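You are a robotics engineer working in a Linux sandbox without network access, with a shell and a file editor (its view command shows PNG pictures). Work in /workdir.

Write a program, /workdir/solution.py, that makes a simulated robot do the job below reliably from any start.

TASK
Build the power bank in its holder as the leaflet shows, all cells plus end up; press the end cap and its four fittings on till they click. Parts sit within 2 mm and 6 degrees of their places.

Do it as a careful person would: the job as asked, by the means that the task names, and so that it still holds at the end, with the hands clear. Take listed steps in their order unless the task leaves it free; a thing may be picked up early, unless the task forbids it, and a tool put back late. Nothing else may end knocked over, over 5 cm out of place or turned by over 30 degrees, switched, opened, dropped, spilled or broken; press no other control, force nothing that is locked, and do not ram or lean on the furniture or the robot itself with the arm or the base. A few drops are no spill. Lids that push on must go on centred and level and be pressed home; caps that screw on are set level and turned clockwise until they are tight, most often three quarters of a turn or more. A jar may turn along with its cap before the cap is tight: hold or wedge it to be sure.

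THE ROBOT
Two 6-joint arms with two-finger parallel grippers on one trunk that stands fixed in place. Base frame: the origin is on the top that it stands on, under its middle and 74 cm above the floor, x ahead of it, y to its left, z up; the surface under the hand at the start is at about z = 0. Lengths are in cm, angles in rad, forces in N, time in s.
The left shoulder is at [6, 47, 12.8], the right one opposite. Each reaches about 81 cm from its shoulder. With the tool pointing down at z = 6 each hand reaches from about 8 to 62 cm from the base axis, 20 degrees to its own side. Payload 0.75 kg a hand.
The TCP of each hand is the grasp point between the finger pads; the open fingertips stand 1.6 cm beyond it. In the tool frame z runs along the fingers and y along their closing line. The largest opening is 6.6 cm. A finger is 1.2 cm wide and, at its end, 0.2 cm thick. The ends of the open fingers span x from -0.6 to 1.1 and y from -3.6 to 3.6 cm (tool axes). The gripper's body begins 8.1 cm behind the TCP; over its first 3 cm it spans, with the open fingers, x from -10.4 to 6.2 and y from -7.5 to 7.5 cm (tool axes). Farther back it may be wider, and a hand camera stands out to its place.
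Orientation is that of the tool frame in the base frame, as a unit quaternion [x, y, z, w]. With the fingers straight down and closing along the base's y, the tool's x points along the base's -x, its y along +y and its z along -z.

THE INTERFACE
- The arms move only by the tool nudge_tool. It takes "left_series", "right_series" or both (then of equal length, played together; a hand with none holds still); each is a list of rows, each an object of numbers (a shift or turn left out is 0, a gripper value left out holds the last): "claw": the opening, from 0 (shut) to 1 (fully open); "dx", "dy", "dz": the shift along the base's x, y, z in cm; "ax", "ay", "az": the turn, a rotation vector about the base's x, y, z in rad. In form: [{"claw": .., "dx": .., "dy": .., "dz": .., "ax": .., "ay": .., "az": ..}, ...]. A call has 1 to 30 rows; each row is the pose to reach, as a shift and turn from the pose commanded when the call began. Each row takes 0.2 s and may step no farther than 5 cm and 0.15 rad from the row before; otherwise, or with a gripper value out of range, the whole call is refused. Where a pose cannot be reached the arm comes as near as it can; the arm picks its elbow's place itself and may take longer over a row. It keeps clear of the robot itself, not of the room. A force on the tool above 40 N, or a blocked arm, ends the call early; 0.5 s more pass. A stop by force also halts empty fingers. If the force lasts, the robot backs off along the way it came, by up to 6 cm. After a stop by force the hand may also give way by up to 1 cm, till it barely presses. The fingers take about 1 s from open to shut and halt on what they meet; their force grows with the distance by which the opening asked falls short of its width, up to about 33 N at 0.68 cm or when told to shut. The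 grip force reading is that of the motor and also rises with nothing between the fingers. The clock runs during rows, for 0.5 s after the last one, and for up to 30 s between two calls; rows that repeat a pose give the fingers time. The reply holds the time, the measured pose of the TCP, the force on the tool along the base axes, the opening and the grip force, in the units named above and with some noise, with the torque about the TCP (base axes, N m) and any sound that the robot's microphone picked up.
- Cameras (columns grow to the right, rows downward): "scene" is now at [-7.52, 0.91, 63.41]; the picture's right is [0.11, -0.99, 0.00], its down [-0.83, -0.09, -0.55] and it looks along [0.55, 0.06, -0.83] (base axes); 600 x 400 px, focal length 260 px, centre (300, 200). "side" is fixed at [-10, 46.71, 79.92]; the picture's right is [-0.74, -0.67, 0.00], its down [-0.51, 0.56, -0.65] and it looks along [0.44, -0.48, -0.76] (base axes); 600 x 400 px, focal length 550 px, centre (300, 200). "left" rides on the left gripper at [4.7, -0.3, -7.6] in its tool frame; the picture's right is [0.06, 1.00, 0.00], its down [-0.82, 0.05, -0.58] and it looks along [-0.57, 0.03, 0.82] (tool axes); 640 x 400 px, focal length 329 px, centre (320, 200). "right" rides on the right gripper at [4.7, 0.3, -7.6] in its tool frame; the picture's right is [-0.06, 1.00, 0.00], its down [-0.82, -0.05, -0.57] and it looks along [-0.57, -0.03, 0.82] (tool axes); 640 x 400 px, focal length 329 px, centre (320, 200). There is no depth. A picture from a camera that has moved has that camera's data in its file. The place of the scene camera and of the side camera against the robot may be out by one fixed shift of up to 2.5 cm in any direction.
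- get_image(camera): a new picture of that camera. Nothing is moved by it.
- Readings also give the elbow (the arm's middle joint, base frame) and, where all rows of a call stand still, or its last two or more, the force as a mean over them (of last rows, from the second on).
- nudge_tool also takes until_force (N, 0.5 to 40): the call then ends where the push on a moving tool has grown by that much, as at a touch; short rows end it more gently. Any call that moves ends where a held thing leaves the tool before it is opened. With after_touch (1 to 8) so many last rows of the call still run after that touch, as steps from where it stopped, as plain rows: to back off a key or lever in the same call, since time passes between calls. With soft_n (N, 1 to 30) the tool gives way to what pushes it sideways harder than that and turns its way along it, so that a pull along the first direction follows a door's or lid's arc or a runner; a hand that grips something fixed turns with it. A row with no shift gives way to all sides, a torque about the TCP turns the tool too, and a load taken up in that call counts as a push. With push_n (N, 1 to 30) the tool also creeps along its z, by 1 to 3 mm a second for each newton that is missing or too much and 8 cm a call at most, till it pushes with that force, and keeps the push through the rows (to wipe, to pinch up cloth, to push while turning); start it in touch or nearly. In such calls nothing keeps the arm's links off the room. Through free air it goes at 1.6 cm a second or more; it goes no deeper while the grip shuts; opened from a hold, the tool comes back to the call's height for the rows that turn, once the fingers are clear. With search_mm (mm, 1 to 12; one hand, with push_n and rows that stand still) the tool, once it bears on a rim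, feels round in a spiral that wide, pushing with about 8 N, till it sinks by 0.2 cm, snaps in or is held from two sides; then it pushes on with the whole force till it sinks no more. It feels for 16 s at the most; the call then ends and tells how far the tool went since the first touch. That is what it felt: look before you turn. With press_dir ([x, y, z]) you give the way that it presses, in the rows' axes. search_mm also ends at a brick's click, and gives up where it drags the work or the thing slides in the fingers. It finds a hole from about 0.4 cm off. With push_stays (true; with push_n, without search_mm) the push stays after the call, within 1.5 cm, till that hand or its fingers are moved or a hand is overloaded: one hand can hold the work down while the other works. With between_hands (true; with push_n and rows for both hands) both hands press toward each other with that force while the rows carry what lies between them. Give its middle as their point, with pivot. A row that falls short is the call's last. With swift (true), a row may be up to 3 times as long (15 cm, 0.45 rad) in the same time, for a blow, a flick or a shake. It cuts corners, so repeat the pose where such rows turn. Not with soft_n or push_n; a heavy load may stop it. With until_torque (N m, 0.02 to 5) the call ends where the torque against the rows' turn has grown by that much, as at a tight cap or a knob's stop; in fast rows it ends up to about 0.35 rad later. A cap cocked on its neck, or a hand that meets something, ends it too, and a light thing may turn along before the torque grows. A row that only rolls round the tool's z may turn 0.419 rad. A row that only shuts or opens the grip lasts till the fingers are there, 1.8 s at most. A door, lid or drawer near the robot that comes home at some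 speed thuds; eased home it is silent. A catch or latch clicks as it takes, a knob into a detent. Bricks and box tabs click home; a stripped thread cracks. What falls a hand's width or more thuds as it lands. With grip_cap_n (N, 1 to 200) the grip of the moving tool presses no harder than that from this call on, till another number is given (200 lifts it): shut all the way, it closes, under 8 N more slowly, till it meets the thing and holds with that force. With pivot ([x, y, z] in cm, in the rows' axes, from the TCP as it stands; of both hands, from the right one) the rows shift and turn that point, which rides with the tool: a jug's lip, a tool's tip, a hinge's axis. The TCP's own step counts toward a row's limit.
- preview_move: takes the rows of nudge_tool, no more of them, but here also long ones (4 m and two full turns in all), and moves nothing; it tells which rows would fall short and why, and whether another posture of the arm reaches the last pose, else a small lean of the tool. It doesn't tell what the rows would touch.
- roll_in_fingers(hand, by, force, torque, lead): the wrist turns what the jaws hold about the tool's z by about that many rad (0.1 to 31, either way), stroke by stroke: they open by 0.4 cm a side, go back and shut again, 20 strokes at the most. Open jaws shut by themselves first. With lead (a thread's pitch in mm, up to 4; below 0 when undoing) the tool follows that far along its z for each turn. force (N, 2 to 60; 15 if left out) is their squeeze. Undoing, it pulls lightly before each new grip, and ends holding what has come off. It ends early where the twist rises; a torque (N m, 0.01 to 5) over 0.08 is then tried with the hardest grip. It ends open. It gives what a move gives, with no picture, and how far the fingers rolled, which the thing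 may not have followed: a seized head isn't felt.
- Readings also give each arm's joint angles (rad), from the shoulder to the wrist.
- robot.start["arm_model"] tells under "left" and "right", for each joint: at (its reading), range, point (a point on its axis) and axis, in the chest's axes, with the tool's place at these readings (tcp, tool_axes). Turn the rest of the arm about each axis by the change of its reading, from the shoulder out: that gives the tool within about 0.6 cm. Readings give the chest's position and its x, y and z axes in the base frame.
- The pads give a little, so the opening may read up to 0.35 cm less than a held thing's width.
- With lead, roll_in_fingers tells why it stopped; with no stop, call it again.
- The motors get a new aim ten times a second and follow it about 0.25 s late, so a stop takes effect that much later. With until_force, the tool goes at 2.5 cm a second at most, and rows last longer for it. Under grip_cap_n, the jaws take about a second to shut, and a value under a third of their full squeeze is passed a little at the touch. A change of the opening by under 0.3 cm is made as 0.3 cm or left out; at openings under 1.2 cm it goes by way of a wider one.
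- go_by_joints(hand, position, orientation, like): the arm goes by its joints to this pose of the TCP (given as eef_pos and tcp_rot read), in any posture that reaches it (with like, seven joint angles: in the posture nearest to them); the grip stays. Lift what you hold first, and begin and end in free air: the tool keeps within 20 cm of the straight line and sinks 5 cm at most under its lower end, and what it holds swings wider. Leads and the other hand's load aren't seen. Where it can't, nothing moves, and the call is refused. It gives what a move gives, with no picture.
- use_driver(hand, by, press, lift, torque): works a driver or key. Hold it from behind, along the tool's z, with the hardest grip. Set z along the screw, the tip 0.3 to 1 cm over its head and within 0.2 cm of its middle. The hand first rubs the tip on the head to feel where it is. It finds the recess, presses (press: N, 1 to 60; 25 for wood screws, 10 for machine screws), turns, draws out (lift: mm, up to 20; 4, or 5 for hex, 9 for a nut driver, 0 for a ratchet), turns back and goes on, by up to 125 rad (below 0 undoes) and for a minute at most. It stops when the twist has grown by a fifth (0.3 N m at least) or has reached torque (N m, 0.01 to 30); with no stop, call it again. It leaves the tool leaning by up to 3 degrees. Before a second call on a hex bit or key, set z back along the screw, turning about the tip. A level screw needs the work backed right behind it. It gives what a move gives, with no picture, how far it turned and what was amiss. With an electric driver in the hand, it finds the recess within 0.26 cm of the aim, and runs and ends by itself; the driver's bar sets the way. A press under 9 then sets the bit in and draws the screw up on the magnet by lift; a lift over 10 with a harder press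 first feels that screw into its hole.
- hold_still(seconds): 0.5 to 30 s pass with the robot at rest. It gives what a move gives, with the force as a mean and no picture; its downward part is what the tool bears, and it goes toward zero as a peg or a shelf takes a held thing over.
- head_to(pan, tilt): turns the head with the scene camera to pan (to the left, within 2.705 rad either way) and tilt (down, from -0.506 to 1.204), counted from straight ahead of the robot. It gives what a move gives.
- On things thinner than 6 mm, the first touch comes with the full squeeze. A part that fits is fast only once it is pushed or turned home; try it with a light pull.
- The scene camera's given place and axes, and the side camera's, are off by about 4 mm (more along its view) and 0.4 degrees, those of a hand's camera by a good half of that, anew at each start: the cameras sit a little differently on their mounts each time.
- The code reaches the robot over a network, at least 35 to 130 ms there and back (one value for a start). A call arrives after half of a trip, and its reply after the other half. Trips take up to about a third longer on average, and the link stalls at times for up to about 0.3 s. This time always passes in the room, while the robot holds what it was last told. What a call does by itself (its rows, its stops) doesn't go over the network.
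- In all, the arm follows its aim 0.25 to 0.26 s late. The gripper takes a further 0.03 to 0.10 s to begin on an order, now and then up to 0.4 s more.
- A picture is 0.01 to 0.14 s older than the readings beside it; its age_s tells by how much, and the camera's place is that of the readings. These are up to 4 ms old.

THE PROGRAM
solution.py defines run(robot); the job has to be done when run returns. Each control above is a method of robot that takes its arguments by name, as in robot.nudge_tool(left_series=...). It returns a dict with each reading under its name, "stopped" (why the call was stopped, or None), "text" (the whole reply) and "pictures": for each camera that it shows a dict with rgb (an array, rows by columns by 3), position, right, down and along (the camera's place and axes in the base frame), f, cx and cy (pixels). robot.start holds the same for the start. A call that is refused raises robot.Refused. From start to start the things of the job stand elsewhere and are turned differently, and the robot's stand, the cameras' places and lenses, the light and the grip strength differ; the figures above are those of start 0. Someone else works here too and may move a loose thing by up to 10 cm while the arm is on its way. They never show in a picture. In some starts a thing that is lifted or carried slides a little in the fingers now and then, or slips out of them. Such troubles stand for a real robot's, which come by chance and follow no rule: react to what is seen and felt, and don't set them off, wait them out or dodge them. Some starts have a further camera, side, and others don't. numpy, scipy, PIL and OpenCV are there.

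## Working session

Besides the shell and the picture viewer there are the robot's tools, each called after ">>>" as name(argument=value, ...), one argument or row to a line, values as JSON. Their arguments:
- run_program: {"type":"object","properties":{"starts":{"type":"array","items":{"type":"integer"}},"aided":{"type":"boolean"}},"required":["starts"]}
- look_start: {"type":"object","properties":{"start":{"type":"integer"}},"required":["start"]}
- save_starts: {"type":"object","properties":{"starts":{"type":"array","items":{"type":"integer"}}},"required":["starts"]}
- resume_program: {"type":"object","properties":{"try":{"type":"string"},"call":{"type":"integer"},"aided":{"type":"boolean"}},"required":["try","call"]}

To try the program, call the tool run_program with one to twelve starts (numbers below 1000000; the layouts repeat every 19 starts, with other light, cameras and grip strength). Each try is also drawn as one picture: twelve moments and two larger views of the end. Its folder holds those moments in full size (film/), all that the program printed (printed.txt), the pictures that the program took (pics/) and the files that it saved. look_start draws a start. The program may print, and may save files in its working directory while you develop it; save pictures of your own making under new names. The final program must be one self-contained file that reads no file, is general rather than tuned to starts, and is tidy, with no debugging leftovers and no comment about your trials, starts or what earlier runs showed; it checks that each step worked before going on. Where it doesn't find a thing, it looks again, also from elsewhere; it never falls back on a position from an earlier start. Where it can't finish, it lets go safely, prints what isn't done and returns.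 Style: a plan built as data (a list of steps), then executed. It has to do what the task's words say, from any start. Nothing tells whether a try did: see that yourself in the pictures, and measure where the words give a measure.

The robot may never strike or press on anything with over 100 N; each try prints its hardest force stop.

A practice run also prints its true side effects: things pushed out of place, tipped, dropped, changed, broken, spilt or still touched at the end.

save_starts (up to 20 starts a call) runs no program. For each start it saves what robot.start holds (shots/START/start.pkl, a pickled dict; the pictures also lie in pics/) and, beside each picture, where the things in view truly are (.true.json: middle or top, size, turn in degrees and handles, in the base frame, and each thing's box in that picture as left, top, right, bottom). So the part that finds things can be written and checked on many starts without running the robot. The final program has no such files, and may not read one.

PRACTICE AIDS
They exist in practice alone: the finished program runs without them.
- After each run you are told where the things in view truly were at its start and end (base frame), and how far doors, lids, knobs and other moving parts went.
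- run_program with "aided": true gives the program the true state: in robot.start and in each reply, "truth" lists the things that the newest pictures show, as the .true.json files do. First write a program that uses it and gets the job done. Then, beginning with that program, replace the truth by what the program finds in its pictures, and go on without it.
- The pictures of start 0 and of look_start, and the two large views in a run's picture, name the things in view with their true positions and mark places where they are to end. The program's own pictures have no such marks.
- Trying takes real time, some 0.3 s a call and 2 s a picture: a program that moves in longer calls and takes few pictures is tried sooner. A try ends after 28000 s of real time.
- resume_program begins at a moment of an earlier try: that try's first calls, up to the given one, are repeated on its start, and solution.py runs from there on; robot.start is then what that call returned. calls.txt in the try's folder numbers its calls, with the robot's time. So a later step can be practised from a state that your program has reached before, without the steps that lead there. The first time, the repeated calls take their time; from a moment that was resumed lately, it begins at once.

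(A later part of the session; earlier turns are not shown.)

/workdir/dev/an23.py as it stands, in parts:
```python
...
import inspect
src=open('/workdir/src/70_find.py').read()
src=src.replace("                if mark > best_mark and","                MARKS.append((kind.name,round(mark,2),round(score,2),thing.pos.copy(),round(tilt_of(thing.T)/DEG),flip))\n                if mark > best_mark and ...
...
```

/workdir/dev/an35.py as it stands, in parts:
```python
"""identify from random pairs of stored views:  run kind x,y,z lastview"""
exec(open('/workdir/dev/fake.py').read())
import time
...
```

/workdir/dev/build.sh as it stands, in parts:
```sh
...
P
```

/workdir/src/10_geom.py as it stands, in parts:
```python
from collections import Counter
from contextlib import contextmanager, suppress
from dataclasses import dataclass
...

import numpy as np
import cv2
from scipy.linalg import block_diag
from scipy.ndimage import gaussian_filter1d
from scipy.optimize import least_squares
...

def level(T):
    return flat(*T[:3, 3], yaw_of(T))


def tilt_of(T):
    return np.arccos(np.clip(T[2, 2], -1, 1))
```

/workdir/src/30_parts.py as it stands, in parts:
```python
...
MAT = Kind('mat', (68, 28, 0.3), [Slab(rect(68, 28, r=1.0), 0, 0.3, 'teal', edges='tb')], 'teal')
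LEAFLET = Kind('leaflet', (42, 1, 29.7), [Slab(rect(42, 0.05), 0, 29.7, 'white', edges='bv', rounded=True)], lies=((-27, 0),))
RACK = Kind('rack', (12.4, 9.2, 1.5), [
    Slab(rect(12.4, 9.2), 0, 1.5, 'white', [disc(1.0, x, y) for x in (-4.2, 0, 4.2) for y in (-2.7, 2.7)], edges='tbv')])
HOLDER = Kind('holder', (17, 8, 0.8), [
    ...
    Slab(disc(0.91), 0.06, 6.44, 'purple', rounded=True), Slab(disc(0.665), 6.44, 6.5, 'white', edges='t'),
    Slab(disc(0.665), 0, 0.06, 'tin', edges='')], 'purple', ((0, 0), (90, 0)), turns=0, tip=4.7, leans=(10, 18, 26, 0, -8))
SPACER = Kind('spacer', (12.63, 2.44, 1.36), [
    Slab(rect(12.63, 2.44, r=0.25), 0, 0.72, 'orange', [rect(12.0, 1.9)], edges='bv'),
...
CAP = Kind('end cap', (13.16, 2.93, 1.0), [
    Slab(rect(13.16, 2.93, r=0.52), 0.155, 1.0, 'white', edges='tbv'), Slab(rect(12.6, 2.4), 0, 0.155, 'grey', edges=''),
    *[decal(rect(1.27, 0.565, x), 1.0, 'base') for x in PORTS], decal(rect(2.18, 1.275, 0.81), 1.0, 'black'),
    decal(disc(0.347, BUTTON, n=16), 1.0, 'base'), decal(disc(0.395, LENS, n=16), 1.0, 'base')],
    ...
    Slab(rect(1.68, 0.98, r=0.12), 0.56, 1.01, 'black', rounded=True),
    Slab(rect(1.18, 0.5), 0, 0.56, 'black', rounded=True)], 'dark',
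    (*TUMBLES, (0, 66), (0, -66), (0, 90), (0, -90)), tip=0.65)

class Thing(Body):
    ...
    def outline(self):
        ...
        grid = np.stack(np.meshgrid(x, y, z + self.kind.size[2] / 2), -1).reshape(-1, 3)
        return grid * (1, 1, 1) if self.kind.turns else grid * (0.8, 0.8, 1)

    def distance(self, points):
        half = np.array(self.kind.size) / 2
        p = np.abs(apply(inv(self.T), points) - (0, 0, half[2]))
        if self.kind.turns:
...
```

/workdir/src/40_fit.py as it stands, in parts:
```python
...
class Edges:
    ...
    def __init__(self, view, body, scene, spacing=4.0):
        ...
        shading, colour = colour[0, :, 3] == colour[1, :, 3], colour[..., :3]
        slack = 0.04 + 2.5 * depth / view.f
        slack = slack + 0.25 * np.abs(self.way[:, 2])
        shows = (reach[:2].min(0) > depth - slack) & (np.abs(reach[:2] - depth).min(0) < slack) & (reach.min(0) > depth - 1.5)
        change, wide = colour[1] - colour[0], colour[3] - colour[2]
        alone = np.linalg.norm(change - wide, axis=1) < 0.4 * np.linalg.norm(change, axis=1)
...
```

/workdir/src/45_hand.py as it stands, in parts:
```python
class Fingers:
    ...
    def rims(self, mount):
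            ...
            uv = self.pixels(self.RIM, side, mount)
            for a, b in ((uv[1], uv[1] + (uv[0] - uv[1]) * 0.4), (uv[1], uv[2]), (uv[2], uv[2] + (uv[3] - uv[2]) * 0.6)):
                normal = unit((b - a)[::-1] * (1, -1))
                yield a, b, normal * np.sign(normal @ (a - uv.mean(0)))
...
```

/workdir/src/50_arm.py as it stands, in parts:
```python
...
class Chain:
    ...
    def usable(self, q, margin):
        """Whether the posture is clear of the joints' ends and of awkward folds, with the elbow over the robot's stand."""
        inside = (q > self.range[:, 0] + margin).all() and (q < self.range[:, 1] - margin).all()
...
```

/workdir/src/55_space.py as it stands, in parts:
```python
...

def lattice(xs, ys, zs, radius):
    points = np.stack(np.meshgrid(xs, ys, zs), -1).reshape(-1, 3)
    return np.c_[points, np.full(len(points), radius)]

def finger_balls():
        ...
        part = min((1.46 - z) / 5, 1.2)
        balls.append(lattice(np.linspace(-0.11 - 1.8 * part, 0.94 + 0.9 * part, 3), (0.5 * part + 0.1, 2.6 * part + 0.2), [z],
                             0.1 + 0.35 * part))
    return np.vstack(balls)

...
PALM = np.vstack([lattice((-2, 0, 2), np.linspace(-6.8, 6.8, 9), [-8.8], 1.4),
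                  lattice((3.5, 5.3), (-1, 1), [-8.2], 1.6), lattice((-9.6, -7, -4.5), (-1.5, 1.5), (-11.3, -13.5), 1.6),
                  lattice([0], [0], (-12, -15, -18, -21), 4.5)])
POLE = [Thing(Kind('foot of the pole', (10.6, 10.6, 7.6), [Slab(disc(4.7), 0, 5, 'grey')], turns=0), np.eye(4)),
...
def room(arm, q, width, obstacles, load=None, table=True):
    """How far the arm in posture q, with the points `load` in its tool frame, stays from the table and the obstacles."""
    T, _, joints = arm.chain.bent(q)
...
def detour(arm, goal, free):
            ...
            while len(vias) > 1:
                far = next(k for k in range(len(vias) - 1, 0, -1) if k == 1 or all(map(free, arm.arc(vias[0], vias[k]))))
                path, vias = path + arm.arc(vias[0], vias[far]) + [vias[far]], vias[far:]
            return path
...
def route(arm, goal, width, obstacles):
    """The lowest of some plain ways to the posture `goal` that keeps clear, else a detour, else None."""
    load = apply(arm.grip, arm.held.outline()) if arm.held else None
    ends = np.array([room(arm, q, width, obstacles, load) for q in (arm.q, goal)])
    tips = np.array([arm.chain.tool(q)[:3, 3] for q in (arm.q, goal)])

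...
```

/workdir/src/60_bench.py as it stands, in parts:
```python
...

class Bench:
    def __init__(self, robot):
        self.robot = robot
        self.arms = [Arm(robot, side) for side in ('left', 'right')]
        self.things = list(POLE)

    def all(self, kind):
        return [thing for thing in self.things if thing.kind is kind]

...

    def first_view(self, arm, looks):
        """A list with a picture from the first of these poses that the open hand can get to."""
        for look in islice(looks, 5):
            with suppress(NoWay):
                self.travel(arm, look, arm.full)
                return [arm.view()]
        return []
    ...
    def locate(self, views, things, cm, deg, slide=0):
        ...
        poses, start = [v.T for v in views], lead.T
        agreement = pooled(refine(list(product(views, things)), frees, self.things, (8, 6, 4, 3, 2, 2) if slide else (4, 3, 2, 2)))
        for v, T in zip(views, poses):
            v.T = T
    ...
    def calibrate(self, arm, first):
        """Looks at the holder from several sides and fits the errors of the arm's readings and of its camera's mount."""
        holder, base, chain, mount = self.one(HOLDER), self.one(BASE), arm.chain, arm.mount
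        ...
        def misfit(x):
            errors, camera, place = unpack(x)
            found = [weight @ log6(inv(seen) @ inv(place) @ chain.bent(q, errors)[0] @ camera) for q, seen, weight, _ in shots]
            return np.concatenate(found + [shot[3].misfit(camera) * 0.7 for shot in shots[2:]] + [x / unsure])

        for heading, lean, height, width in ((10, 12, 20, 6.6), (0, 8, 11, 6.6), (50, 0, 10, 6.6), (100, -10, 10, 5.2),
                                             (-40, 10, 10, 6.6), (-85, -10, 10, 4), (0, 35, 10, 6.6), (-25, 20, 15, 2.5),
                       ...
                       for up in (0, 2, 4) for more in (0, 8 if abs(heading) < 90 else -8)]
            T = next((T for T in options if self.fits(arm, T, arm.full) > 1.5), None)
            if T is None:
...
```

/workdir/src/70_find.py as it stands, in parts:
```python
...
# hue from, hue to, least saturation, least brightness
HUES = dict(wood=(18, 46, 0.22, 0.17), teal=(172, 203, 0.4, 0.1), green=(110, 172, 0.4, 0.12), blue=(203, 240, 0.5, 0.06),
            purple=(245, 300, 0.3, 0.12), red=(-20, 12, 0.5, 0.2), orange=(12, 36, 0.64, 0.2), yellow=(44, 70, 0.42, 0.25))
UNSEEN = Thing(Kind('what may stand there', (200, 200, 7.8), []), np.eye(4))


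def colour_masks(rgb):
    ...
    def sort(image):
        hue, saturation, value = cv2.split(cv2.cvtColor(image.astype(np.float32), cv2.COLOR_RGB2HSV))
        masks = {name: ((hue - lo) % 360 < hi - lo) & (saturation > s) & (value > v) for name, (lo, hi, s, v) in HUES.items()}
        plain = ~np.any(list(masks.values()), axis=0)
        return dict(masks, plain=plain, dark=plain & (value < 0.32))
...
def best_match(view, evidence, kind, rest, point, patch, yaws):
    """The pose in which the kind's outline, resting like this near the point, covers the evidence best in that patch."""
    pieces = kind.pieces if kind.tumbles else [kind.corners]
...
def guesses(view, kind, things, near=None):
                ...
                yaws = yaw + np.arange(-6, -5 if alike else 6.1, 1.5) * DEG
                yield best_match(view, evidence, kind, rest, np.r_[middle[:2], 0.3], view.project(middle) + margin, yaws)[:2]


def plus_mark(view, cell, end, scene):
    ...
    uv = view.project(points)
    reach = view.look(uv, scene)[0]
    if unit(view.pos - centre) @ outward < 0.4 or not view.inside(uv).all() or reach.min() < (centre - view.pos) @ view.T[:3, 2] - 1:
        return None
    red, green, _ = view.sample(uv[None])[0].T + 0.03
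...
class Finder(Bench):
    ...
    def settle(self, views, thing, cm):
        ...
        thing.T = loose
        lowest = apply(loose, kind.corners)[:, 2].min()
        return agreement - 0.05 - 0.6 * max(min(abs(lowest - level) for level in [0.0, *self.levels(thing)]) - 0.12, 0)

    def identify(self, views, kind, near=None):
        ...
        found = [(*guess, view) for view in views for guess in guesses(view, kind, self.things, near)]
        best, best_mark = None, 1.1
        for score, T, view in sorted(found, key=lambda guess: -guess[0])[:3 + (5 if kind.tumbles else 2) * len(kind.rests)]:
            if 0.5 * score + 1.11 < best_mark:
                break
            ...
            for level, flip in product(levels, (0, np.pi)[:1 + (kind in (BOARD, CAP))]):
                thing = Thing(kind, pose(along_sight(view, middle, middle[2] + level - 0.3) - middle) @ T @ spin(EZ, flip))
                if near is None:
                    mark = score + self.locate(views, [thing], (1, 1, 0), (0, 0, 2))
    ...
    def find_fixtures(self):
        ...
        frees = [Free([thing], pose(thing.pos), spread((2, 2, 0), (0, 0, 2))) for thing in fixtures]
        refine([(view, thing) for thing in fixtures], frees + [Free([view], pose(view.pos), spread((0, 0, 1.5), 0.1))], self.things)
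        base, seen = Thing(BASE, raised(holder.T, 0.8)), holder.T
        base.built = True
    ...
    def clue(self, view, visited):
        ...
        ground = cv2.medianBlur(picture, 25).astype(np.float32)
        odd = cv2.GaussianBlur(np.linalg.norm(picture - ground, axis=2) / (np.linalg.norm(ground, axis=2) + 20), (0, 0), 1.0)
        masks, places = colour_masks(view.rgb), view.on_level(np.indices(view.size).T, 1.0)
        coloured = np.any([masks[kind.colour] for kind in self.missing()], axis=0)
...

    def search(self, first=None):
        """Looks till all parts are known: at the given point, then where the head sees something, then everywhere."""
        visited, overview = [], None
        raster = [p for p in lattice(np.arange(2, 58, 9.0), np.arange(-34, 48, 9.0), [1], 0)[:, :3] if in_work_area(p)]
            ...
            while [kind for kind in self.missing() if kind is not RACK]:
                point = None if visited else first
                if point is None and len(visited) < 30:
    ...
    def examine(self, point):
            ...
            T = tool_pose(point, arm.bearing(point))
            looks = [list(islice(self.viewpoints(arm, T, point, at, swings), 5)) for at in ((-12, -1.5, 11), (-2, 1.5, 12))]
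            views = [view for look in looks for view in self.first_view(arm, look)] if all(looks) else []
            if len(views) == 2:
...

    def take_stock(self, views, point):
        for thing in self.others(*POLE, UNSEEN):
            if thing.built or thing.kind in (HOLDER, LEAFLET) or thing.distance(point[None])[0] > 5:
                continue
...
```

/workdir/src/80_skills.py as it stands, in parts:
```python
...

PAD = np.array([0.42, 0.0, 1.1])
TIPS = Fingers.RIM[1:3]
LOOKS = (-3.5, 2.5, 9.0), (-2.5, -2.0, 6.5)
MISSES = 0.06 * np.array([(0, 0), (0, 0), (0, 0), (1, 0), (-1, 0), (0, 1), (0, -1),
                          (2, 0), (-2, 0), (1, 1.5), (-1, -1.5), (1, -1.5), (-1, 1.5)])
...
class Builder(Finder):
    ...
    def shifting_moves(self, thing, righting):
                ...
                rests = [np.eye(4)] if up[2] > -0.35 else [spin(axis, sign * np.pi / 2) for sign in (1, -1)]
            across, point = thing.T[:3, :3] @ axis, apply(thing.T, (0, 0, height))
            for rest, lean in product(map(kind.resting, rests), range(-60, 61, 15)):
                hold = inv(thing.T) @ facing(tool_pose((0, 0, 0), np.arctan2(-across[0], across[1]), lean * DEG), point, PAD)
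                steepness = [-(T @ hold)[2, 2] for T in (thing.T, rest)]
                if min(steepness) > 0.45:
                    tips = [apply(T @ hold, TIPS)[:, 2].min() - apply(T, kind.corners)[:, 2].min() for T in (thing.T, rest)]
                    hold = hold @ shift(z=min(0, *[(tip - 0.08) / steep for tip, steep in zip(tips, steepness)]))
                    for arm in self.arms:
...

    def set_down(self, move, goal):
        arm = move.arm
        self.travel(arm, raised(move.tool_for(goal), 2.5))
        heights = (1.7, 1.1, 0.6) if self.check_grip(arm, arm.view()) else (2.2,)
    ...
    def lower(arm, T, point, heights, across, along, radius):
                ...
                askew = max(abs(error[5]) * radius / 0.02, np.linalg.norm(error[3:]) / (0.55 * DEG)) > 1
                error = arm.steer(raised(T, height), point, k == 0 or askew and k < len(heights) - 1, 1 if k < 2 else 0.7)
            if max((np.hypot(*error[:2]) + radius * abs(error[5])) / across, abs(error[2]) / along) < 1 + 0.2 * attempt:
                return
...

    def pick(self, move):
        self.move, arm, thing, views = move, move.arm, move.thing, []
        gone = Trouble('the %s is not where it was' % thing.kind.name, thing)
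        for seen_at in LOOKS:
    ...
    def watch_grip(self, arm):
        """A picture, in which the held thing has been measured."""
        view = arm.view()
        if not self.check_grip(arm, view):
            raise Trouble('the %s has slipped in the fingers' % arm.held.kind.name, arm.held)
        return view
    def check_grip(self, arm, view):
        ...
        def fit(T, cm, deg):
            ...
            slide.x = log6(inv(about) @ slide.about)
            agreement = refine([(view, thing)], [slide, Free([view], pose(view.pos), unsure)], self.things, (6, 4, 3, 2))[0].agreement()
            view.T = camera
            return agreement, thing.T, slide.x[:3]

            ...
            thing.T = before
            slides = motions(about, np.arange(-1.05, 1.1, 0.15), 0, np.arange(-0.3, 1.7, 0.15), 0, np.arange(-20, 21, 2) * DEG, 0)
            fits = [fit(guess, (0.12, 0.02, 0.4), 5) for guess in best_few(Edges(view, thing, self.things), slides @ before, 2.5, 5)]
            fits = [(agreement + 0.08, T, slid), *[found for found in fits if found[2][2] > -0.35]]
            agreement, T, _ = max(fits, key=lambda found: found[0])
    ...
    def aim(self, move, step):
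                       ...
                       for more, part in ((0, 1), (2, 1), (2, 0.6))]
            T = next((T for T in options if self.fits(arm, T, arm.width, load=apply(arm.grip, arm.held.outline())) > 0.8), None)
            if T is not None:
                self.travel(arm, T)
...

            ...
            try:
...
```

```bash
cd /workdir && cp -r src keep/src_029pre && cat > /tmp/e4.py <<'E'
import sys; sys.path.insert(0,'/workdir/dev')
from ed import *
f='src/10_geom.py'
sub(f,'''from collections import Counter
''','''"""Builds the power bank in its holder.

PLAN, at the end of this file, lists the steps in the leaflet's order.  The parts are found by their colour and then
measured by fitting their shapes to the edges in the pictures.  Both arms are first calibrated on the holder.  Each
part is then picked up, measured in the fingers against its place, lowered until it rests, pressed if it has to
click, and inspected before the next step begins.
"""

from collections import Counter
''')
sub(f,'''import numpy as np
import cv2
''','''import cv2
import numpy as np
''')
sub(f,'''def level(T):
    return flat(*T[:3, 3], yaw_of(T))


''','')
f='src/30_parts.py'
sub(f,"""LEAFLET = Kind('leaflet', (42, 1, 29.7), [Slab(rect(42, 0.05), 0, 29.7, 'white', edges='bv', rounded=True)], lies=((-27, 0),))""",
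"""LEAFLET = Kind('leaflet', (42, 1, 29.7), [
    Slab(rect(42, 0.05), 0, 29.7, 'white', edges='bv', rounded=True)], lies=((-27, 0),))""")
sub(f,"""    Slab(rect(12.4, 9.2), 0, 1.5, 'white', [disc(1.0, x, y) for x in (-4.2, 0, 4.2) for y in (-2.7, 2.7)], edges='tbv')])""",
"""    Slab(rect(12.4, 9.2), 0, 1.5, 'white', [disc(1.0, *at) for at in product((-4.2, 0, 4.2), (-2.7, 2.7))],
         edges='tbv')])""")
sub(f,"""edges='')], 'purple', ((0, 0), (90, 0)), turns=0""","""edges='')],
    'purple', ((0, 0), (90, 0)), turns=0""")
sub(f,"""1.0, 'white', edges='tbv'), Slab(rect(12.6, 2.4)""","""1.0, 'white', edges='tbv'),
    Slab(rect(12.6, 2.4)""")
sub(f,"""rounded=True)], 'dark',
    (*TUMBLES""","""rounded=True)],
    'dark', (*TUMBLES""")
sub(f,"return grid * (1, 1, 1) if self.kind.turns else grid * (0.8, 0.8, 1)","return grid if self.kind.turns else grid * (0.8, 0.8, 1)")
sub(f,"""    def distance(self, points):
""","""    def distance(self, points):
        \"\"\"How far the points lie outside its box or cylinder; less than none inside.\"\"\"
""")
f='src/40_fit.py'
sub(f,"""        slack = 0.04 + 2.5 * depth / view.f
        slack = slack + 0.25 * np.abs(self.way[:, 2])
        shows = (reach[:2].min(0) > depth - slack) & (np.abs(reach[:2] - depth).min(0) < slack) & (reach.min(0) > depth - 1.5)
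""","""        slack = 0.04 + 2.5 * depth / view.f + 0.25 * np.abs(self.way[:, 2])
        beyond = reach - depth
        shows = (beyond[:2].min(0) > -slack) & (np.abs(beyond[:2]).min(0) < slack) & (beyond.min(0) > -1.5)
""")
f='src/45_hand.py'
sub(f,"""            for a, b in ((uv[1], uv[1] + (uv[0] - uv[1]) * 0.4), (uv[1], uv[2]), (uv[2], uv[2] + (uv[3] - uv[2]) * 0.6)):
""","""            for start, toward, part in ((1, 0, 0.4), (1, 2, 1.0), (2, 3, 0.6)):
                a, b = uv[start], uv[start] + (uv[toward] - uv[start]) * part
""")
f='src/50_arm.py'
sub(f,"""Whether the posture is clear of the joints' ends and of awkward folds, with the elbow over the robot's stand.""","""Whether the posture is clear of the joints' ends and of awkward folds, with the elbow over the stand.""")
f='src/55_space.py'
sub(f,"""        balls.append(lattice(np.linspace(-0.11 - 1.8 * part, 0.94 + 0.9 * part, 3), (0.5 * part + 0.1, 2.6 * part + 0.2), [z],
                             0.1 + 0.35 * part))
""","""        xs, ys = np.linspace(-0.11 - 1.8 * part, 0.94 + 0.9 * part, 3), (0.5 * part + 0.1, 2.6 * part + 0.2)
        balls.append(lattice(xs, ys, [z], 0.1 + 0.35 * part))
""")
sub(f,"""def lattice(xs, ys, zs, radius):
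""","""def lattice(xs, ys, zs, radius):
    \"\"\"Balls (x, y, z, radius) on a grid.\"\"\"
""")
sub(f,"""[-8.2], 1.6), lattice((-9.6""","""[-8.2], 1.6),
                  lattice((-9.6""")
sub(f,"How far the arm in posture q, with the points `load` in its tool frame, stays from the table and the obstacles.","How far the arm in posture q, with the points `load` in its tool frame, stays from table and obstacles.")
sub(f,"""                far = next(k for k in range(len(vias) - 1, 0, -1) if k == 1 or all(map(free, arm.arc(vias[0], vias[k]))))
""","""                far = next((k for k in range(len(vias) - 1, 1, -1) if all(map(free, arm.arc(vias[0], vias[k])))), 1)
""")
f='src/60_bench.py'
sub(f,"""        agreement = pooled(refine(list(product(views, things)), frees, self.things, (8, 6, 4, 3, 2, 2) if slide else (4, 3, 2, 2)))
""","""        spans = (8, 6, 4, 3, 2, 2) if slide else (4, 3, 2, 2)
        agreement = pooled(refine(list(product(views, things)), frees, self.things, spans))
""")
sub(f,"Looks at the holder from several sides and fits the errors of the arm's readings and of its camera's mount.","Looks at the holder from all round and fits the errors of the arm's readings and of its camera's mount.")
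sub(f,"""            found = [weight @ log6(inv(seen) @ inv(place) @ chain.bent(q, errors)[0] @ camera) for q, seen, weight, _ in shots]
""","""            found = [weight @ log6(inv(place @ seen) @ chain.bent(q, errors)[0] @ camera)
                     for q, seen, weight, _ in shots]
""")
between(f,"        for heading, lean, height, width in ((10, 12, 20, 6.6)","            T = next((T for T in options","""        for heading, lean, height, width in self.STATIONS:
            aim = np.array([4.7 - (height + 7.6) * np.tan((21 if width > 4.5 else 14) * DEG), 0, height])
            turned = [tool_pose((0, 0, 0), ahead + heading * DEG * inward, (lean + more) * DEG)
                      for more in (0, 8 if abs(heading) < 90 else -8)]
            options = [raised(facing(rot, base.middle, aim), up) for up in (0, 2, 4) for rot in turned]
""")
sub(f,"""class Bench:
    def __init__""",'''class Bench:
    """The two arms and the things that are known."""

    # from where the holder is looked at to calibrate an arm: heading, lean, height, opening
    STATIONS = ((10, 12, 20, 6.6), (0, 8, 11, 6.6), (50, 0, 10, 6.6), (100, -10, 10, 5.2), (-40, 10, 10, 6.6),
                (-85, -10, 10, 4), (0, 35, 10, 6.6), (-25, 20, 15, 2.5), (10, 12, 20, 1))

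    def __init__''')
sub(f,"""            view = arm.view()
            du, dv = best_slide([Edges(view, thing, self.things) for thing in (holder, base)], (75, 40, 40, 14)[min(len(shots), 3)]) / view.f
""","""            view, reach = arm.view(), (75, 40, 40, 14)[min(len(shots), 3)]
            du, dv = best_slide([Edges(view, thing, self.things) for thing in (holder, base)], reach) / view.f
""")
f='src/70_find.py'
between(f,"HUES = dict(","UNSEEN =","""HUES = dict(wood=(18, 46, 0.22, 0.17), teal=(172, 203, 0.4, 0.1), green=(110, 172, 0.4, 0.12),
            blue=(203, 240, 0.5, 0.06), purple=(245, 300, 0.3, 0.12), red=(-20, 12, 0.5, 0.2),
            orange=(12, 36, 0.64, 0.2), yellow=(44, 70, 0.42, 0.25))
""")
sub(f,"(value > v) for name,","(value > v)\n                 for name,")
sub(f,"The pose in which the kind's outline, resting like this near the point, covers the evidence best in that patch.","Score, pose and yaw with which the kind, resting so near the point, covers the evidence best in the patch.")
sub(f,"""                yield best_match(view, evidence, kind, rest, np.r_[middle[:2], 0.3], view.project(middle) + margin, yaws)[:2]
""","""                around = view.project(middle) + margin
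                yield best_match(view, evidence, kind, rest, np.r_[middle[:2], 0.3], around, yaws)[:2]
""")
sub(f,"""    reach = view.look(uv, scene)[0]
    if unit(view.pos - centre) @ outward < 0.4 or not view.inside(uv).all() or reach.min() < (centre - view.pos) @ view.T[:3, 2] - 1:
""","""    hidden = view.look(uv, scene)[0].min() < (centre - view.pos) @ view.T[:3, 2] - 1
    if hidden or unit(view.pos - centre) @ outward < 0.4 or not view.inside(uv).all():
""")
sub(f,"""        best, best_mark = None, 1.1
        for score, T, view in sorted(found, key=lambda guess: -guess[0])[:3 + (5 if kind.tumbles else 2) * len(kind.rests)]:
""","""        best, best_mark, count = None, 1.1, 3 + (5 if kind.tumbles else 2) * len(kind.rests)
        for score, T, view in sorted(found, key=lambda guess: -guess[0])[:count]:
""")
sub(f,"""                thing = Thing(kind, pose(along_sight(view, middle, middle[2] + level - 0.3) - middle) @ T @ spin(EZ, flip))
""","""                to_level = pose(along_sight(view, middle, middle[2] + level - 0.3) - middle)
                thing = Thing(kind, to_level @ T @ spin(EZ, flip))
""")
sub(f,"""        refine([(view, thing) for thing in fixtures], frees + [Free([view], pose(view.pos), spread((0, 0, 1.5), 0.1))], self.things)
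""","""        frees.append(Free([view], pose(view.pos), spread((0, 0, 1.5), 0.1)))
        refine([(view, thing) for thing in fixtures], frees, self.things)
""")
sub(f,"""        odd = cv2.GaussianBlur(np.linalg.norm(picture - ground, axis=2) / (np.linalg.norm(ground, axis=2) + 20), (0, 0), 1.0)
""","""        odd = np.linalg.norm(picture - ground, axis=2) / (np.linalg.norm(ground, axis=2) + 20)
        odd = cv2.GaussianBlur(odd, (0, 0), 1.0)
""")
sub(f,"""swings), 5)) for at in ((-12, -1.5, 11), (-2, 1.5, 12))]""","""swings), 5))
                     for at in ((-12, -1.5, 11), (-2, 1.5, 12))]""")
sub(f,"""    def take_stock(self, views, point):
""","""    def take_stock(self, views, point):
        \"\"\"Forgets the things near the point that the views no longer show, and adds the missing ones that they do.\"\"\"
""")
f='src/80_skills.py'
sub(f,"""                hold = inv(thing.T) @ facing(tool_pose((0, 0, 0), np.arctan2(-across[0], across[1]), lean * DEG), point, PAD)
""","""                hold = inv(thing.T) @ facing(tool_pose((0, 0, 0), heading, lean * DEG), point, PAD)
""")
sub(f,"""            across, point = thing.T[:3, :3] @ axis, apply(thing.T, (0, 0, height))
""","""            across, point = thing.T[:3, :3] @ axis, apply(thing.T, (0, 0, height))
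            heading = np.arctan2(-across[0], across[1])
""")
sub(f,"""[:, 2].min() for T in (thing.T, rest)]
                    hold""","""[:, 2].min()
                            for T in (thing.T, rest)]
                    hold""")
sub(f,"""                error = arm.steer(raised(T, height), point, k == 0 or askew and k < len(heights) - 1, 1 if k < 2 else 0.7)
""","""                turning = k == 0 or askew and k < len(heights) - 1
                error = arm.steer(raised(T, height), point, turning, 1 if k < 2 else 0.7)
""")
sub(f,"""            agreement = refine([(view, thing)], [slide, Free([view], pose(view.pos), unsure)], self.things, (6, 4, 3, 2))[0].agreement()
            view.T = camera
""","""            edges = refine([(view, thing)], [slide, Free([view], pose(view.pos), unsure)], self.things, (6, 4, 3, 2))
            agreement, view.T = edges[0].agreement(), camera
""")
sub(f,"""            slides = motions(about, np.arange(-1.05, 1.1, 0.15), 0, np.arange(-0.3, 1.7, 0.15), 0, np.arange(-20, 21, 2) * DEG, 0)
            fits = [fit(guess, (0.12, 0.02, 0.4), 5) for guess in best_few(Edges(view, thing, self.things), slides @ before, 2.5, 5)]
""","""            xs, zs, tilts = np.arange(-1.05, 1.1, 0.15), np.arange(-0.3, 1.7, 0.15), np.arange(-20, 21, 2) * DEG
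            poses = motions(about, xs, 0, zs, 0, tilts, 0) @ before
            likely = best_few(Edges(view, thing, self.things), poses, 2.5, 5)
            fits = [fit(guess, (0.12, 0.02, 0.4), 5) for guess in likely]
""")
sub(f,"""            T = next((T for T in options if self.fits(arm, T, arm.width, load=apply(arm.grip, arm.held.outline())) > 0.8), None)
""","""            load = apply(arm.grip, arm.held.outline())
            T = next((T for T in options if self.fits(arm, T, arm.width, load=load) > 0.8), None)
""")
sub(f,"""        arm, kind = move.arm, step.kind
        for miss in MISSES:""","""        arm, kind = move.arm, step.kind
        radius = kind.size[0] / 2 if kind.turns else 0
        for miss in MISSES:""")
sub(f,"0.06, 0.25, kind.size[0] / 2 * (kind.turns > 0))","0.06, 0.25, radius)")
sub(f,"""            if arm.clicked or height < max(min(0.6 * step.depth, 2.5 * step.play), min(propped + 0.08, step.depth - 0.1)):
""","""            seated = max(min(0.6 * step.depth, 2.5 * step.play), min(propped + 0.08, step.depth - 0.1))
            if arm.clicked or height < seated:
""")
sub(f,"""    def pick(self, move):
""","""    def pick(self, move):
        \"\"\"Measures the thing on the way down to it, grips it, lifts it and sees that it is held.\"\"\"
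""")
sub(f,"""    def set_down(self, move, goal):
""","""    def set_down(self, move, goal):
        \"\"\"Lowers the held thing onto the table at `goal` and lets go.\"\"\"
""")
sub(f,"""PAD = np.array([0.42, 0.0, 1.1])
TIPS = Fingers.RIM[1:3]
LOOKS = (-3.5, 2.5, 9.0), (-2.5, -2.0, 6.5)
""","""PAD = np.array([0.42, 0.0, 1.1])  # where the fingers bear on a thing, in the tool's frame
TIPS = Fingers.RIM[1:3]
LOOKS = (-3.5, 2.5, 9.0), (-2.5, -2.0, 6.5)  # where a thing lies in the tool's frame while it is looked at
# how far beside its measured place a part is aimed at each attempt
""")
f='src/95_run.py'
sub(f,"except (Trouble, robot.Refused) as trouble:","except (Trouble, robot.Refused) as trouble:")
E
python3 /tmp/e4.py && dev/build.sh && awk 'length>120{print FILENAME":"FNR":"$0}' src/*.py; grep -n "^# ---" solution.py | head -20; grep -n -B3 "^# ---" solution.py | head -60
```

```text
22:# ---------------------------------------------------------------- geometry
118:# ---------------------------------------------------------------- shapes
228:# ---------------------------------------------------------------- the parts (x is the long axis, z = 0 the foot)
364:# ---------------------------------------------------------------- fitting shapes to pictures
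675:# ---------------------------------------------------------------- the arms
911:# ---------------------------------------------------------------- keeping clear
1014:# ---------------------------------------------------------------- the bench: what is where, and how the arms get there
1189:# ---------------------------------------------------------------- finding things
1501:# ---------------------------------------------------------------- picking and placing
1923:# ---------------------------------------------------------------- the plan
19-from scipy.optimize import least_squares
20-from scipy.spatial.transform import Rotation
21-
22:# ---------------------------------------------------------------- geometry
--
115-    return np.arccos(np.clip(T[2, 2], -1, 1))
116-
117-
118:# ---------------------------------------------------------------- shapes
--
225-            reach[rays[first]], colour[rays[first]] = t[first], paint[first]
226-
227-
228:# ---------------------------------------------------------------- the parts (x is the long axis, z = 0 the foot)
--
361-        return np.linalg.norm(np.maximum(out, 0), axis=1) + np.minimum(out.max(1), 0)
362-
363-
364:# ---------------------------------------------------------------- fitting shapes to pictures
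--
672-        return np.concatenate([(seen - a) @ normal for (a, _, normal), seen in zip(self.rims(mount), self.seen)])
673-
674-
675:# ---------------------------------------------------------------- the arms
--
908-        return [start + (goal - start) * part for part in np.cumsum(steps) / steps.sum()]
909-
910-
911:# ---------------------------------------------------------------- keeping clear
--
1011-    return detour(arm, goal, free)
1012-
1013-
1014:# ---------------------------------------------------------------- the bench: what is where, and how the arms get there
--
1186-            raise Trouble('the %s hand could not see the holder well enough' % arm.side)
1187-
1188-
1189:# ---------------------------------------------------------------- finding things
--
1498-        raise Trouble('neither end of a lying cell can be seen')
1499-
1500-
1501:# ---------------------------------------------------------------- picking and placing
--
1920-        raise Trouble('too many tries have failed')
1921-
1922-
1923:# ---------------------------------------------------------------- the plan
```

```bash
cd /workdir && cat > /tmp/e5.py <<'E'
import sys; sys.path.insert(0,'/workdir/dev')
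from ed import *
f='src/80_skills.py'
sub(f,"""                spot = next(self.spots(self.move, self.one(BASE).T), None)
                if spot is None:
                    raise Trouble('there is no room to put the %s down' % arm.held.kind.name)
                self.set_down(self.move, spot)
""","""                spots = list(islice(self.spots(self.move, self.one(BASE).T), max(4 * self.tries - 3, 1)))
                if not spots:
                    raise Trouble('there is no room to put the %s down' % arm.held.kind.name)
                self.set_down(self.move, spots[-1])
""")
sub(f,"""        place, self.balked = None, []
        for self.tries in range(8):
            try:
                self.search(place)
""","""        lost, self.balked = [], []
        for self.tries in range(8):
            try:
                self.empty_hands()
                places = [np.r_[thing.middle[:2], 1.0] for thing in lost]
                self.things, lost = self.others(*lost), []
                self.search(places)
""")
sub(f,"""                lost = trouble.lost or next((arm.held for arm in self.arms if arm.held and arm.width <= 0.3), None)
                self.empty_hands()
                place = np.r_[lost.middle[:2], 1.0] if lost else None
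                self.things = self.others(lost)
""","""                dropped = [arm.held for arm in self.arms if arm.width <= 0.3]
                lost = [thing for thing in self.things if thing in (*lost, trouble.lost, *dropped)]
""")
f='src/70_find.py'
sub(f,'''    def search(self, first=None):
        """Looks till all parts are known: at the given point, then where the head sees something, then everywhere."""
''','''    def search(self, places):
        """Looks till all parts are known: at the given places, then where the head sees something, then everywhere."""
''')
sub(f,"point = None if visited else first","point = places[len(visited)] if len(visited) < len(places) else None")
f='src/60_bench.py'
between(f,"            T = next((T for T in options if self.fits(arm, T, arm.full) > 1.5), None)","            du, dv","""            views = self.first_view(arm, (T for T in options if self.fits(arm, T, arm.full) > 1.5), width, 3)
            if not views:
                continue
            view, reach = views[0], (75, 40, 40, 14)[min(len(shots), 3)]
""")
sub(f,'''    def first_view(self, arm, looks):
        """A list with a picture from the first of these poses that the open hand can get to."""
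        for look in islice(looks, 5):
            with suppress(NoWay):
                self.travel(arm, look, arm.full)
''','''    def first_view(self, arm, looks, width=None, rest=2):
        """A list with a picture from the first of these poses that the hand can get to, fully open if not told."""
        for look in islice(looks, 5):
            with suppress(NoWay):
                self.travel(arm, look, width or arm.full, rest)
''')
E
python3 /tmp/e5.py && dev/build.sh && awk 'length>120{print FILENAME":"FNR":"$0}' src/*.py; grep -n "search(" dev/*.py src/*.py; cat dev/x_r.py; timeout 500 python3 dev/dry.py 0 3 0.25 | tail -8
```

```text
dev/dry.py:29:    def search(s,place=None):
src/70_find.py:247:    def search(self, places):
src/80_skills.py:405:                self.search(places)
def run(robot):
    b,s=restore(robot)
    try:
        for step in PLAN[s.get('step',-1)+1:LAST]: b.do(step)
        print('done')
    except Exception as e:
        log(traceback.format_exc()); print('failed',e)
LAST=None
0 L0 9s ok | cell(56,30 t90)>l(41,42 t0); port(23,-2 t90)>r(14,-12 t0)
1 L1 9s ok | cell(21,20 t90)>l(14,12 t0); port(21,-20 t66)>r(11,-6 t0)
2 L2 8s ok | cell(21,15 t90)>l(14,12 t0); port(18,-21 t90)>r(14,-12 t0)
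```

```bash
cd /workdir && dev/build.sh dev/hooks.py && rm -rf keep/src_029 && cp -r src keep/src_029 && tail -3 solution.py
```

```text
_print=print
def print(*a):
    _print(*a); log('PRINT',NCALL[0],*a)
```

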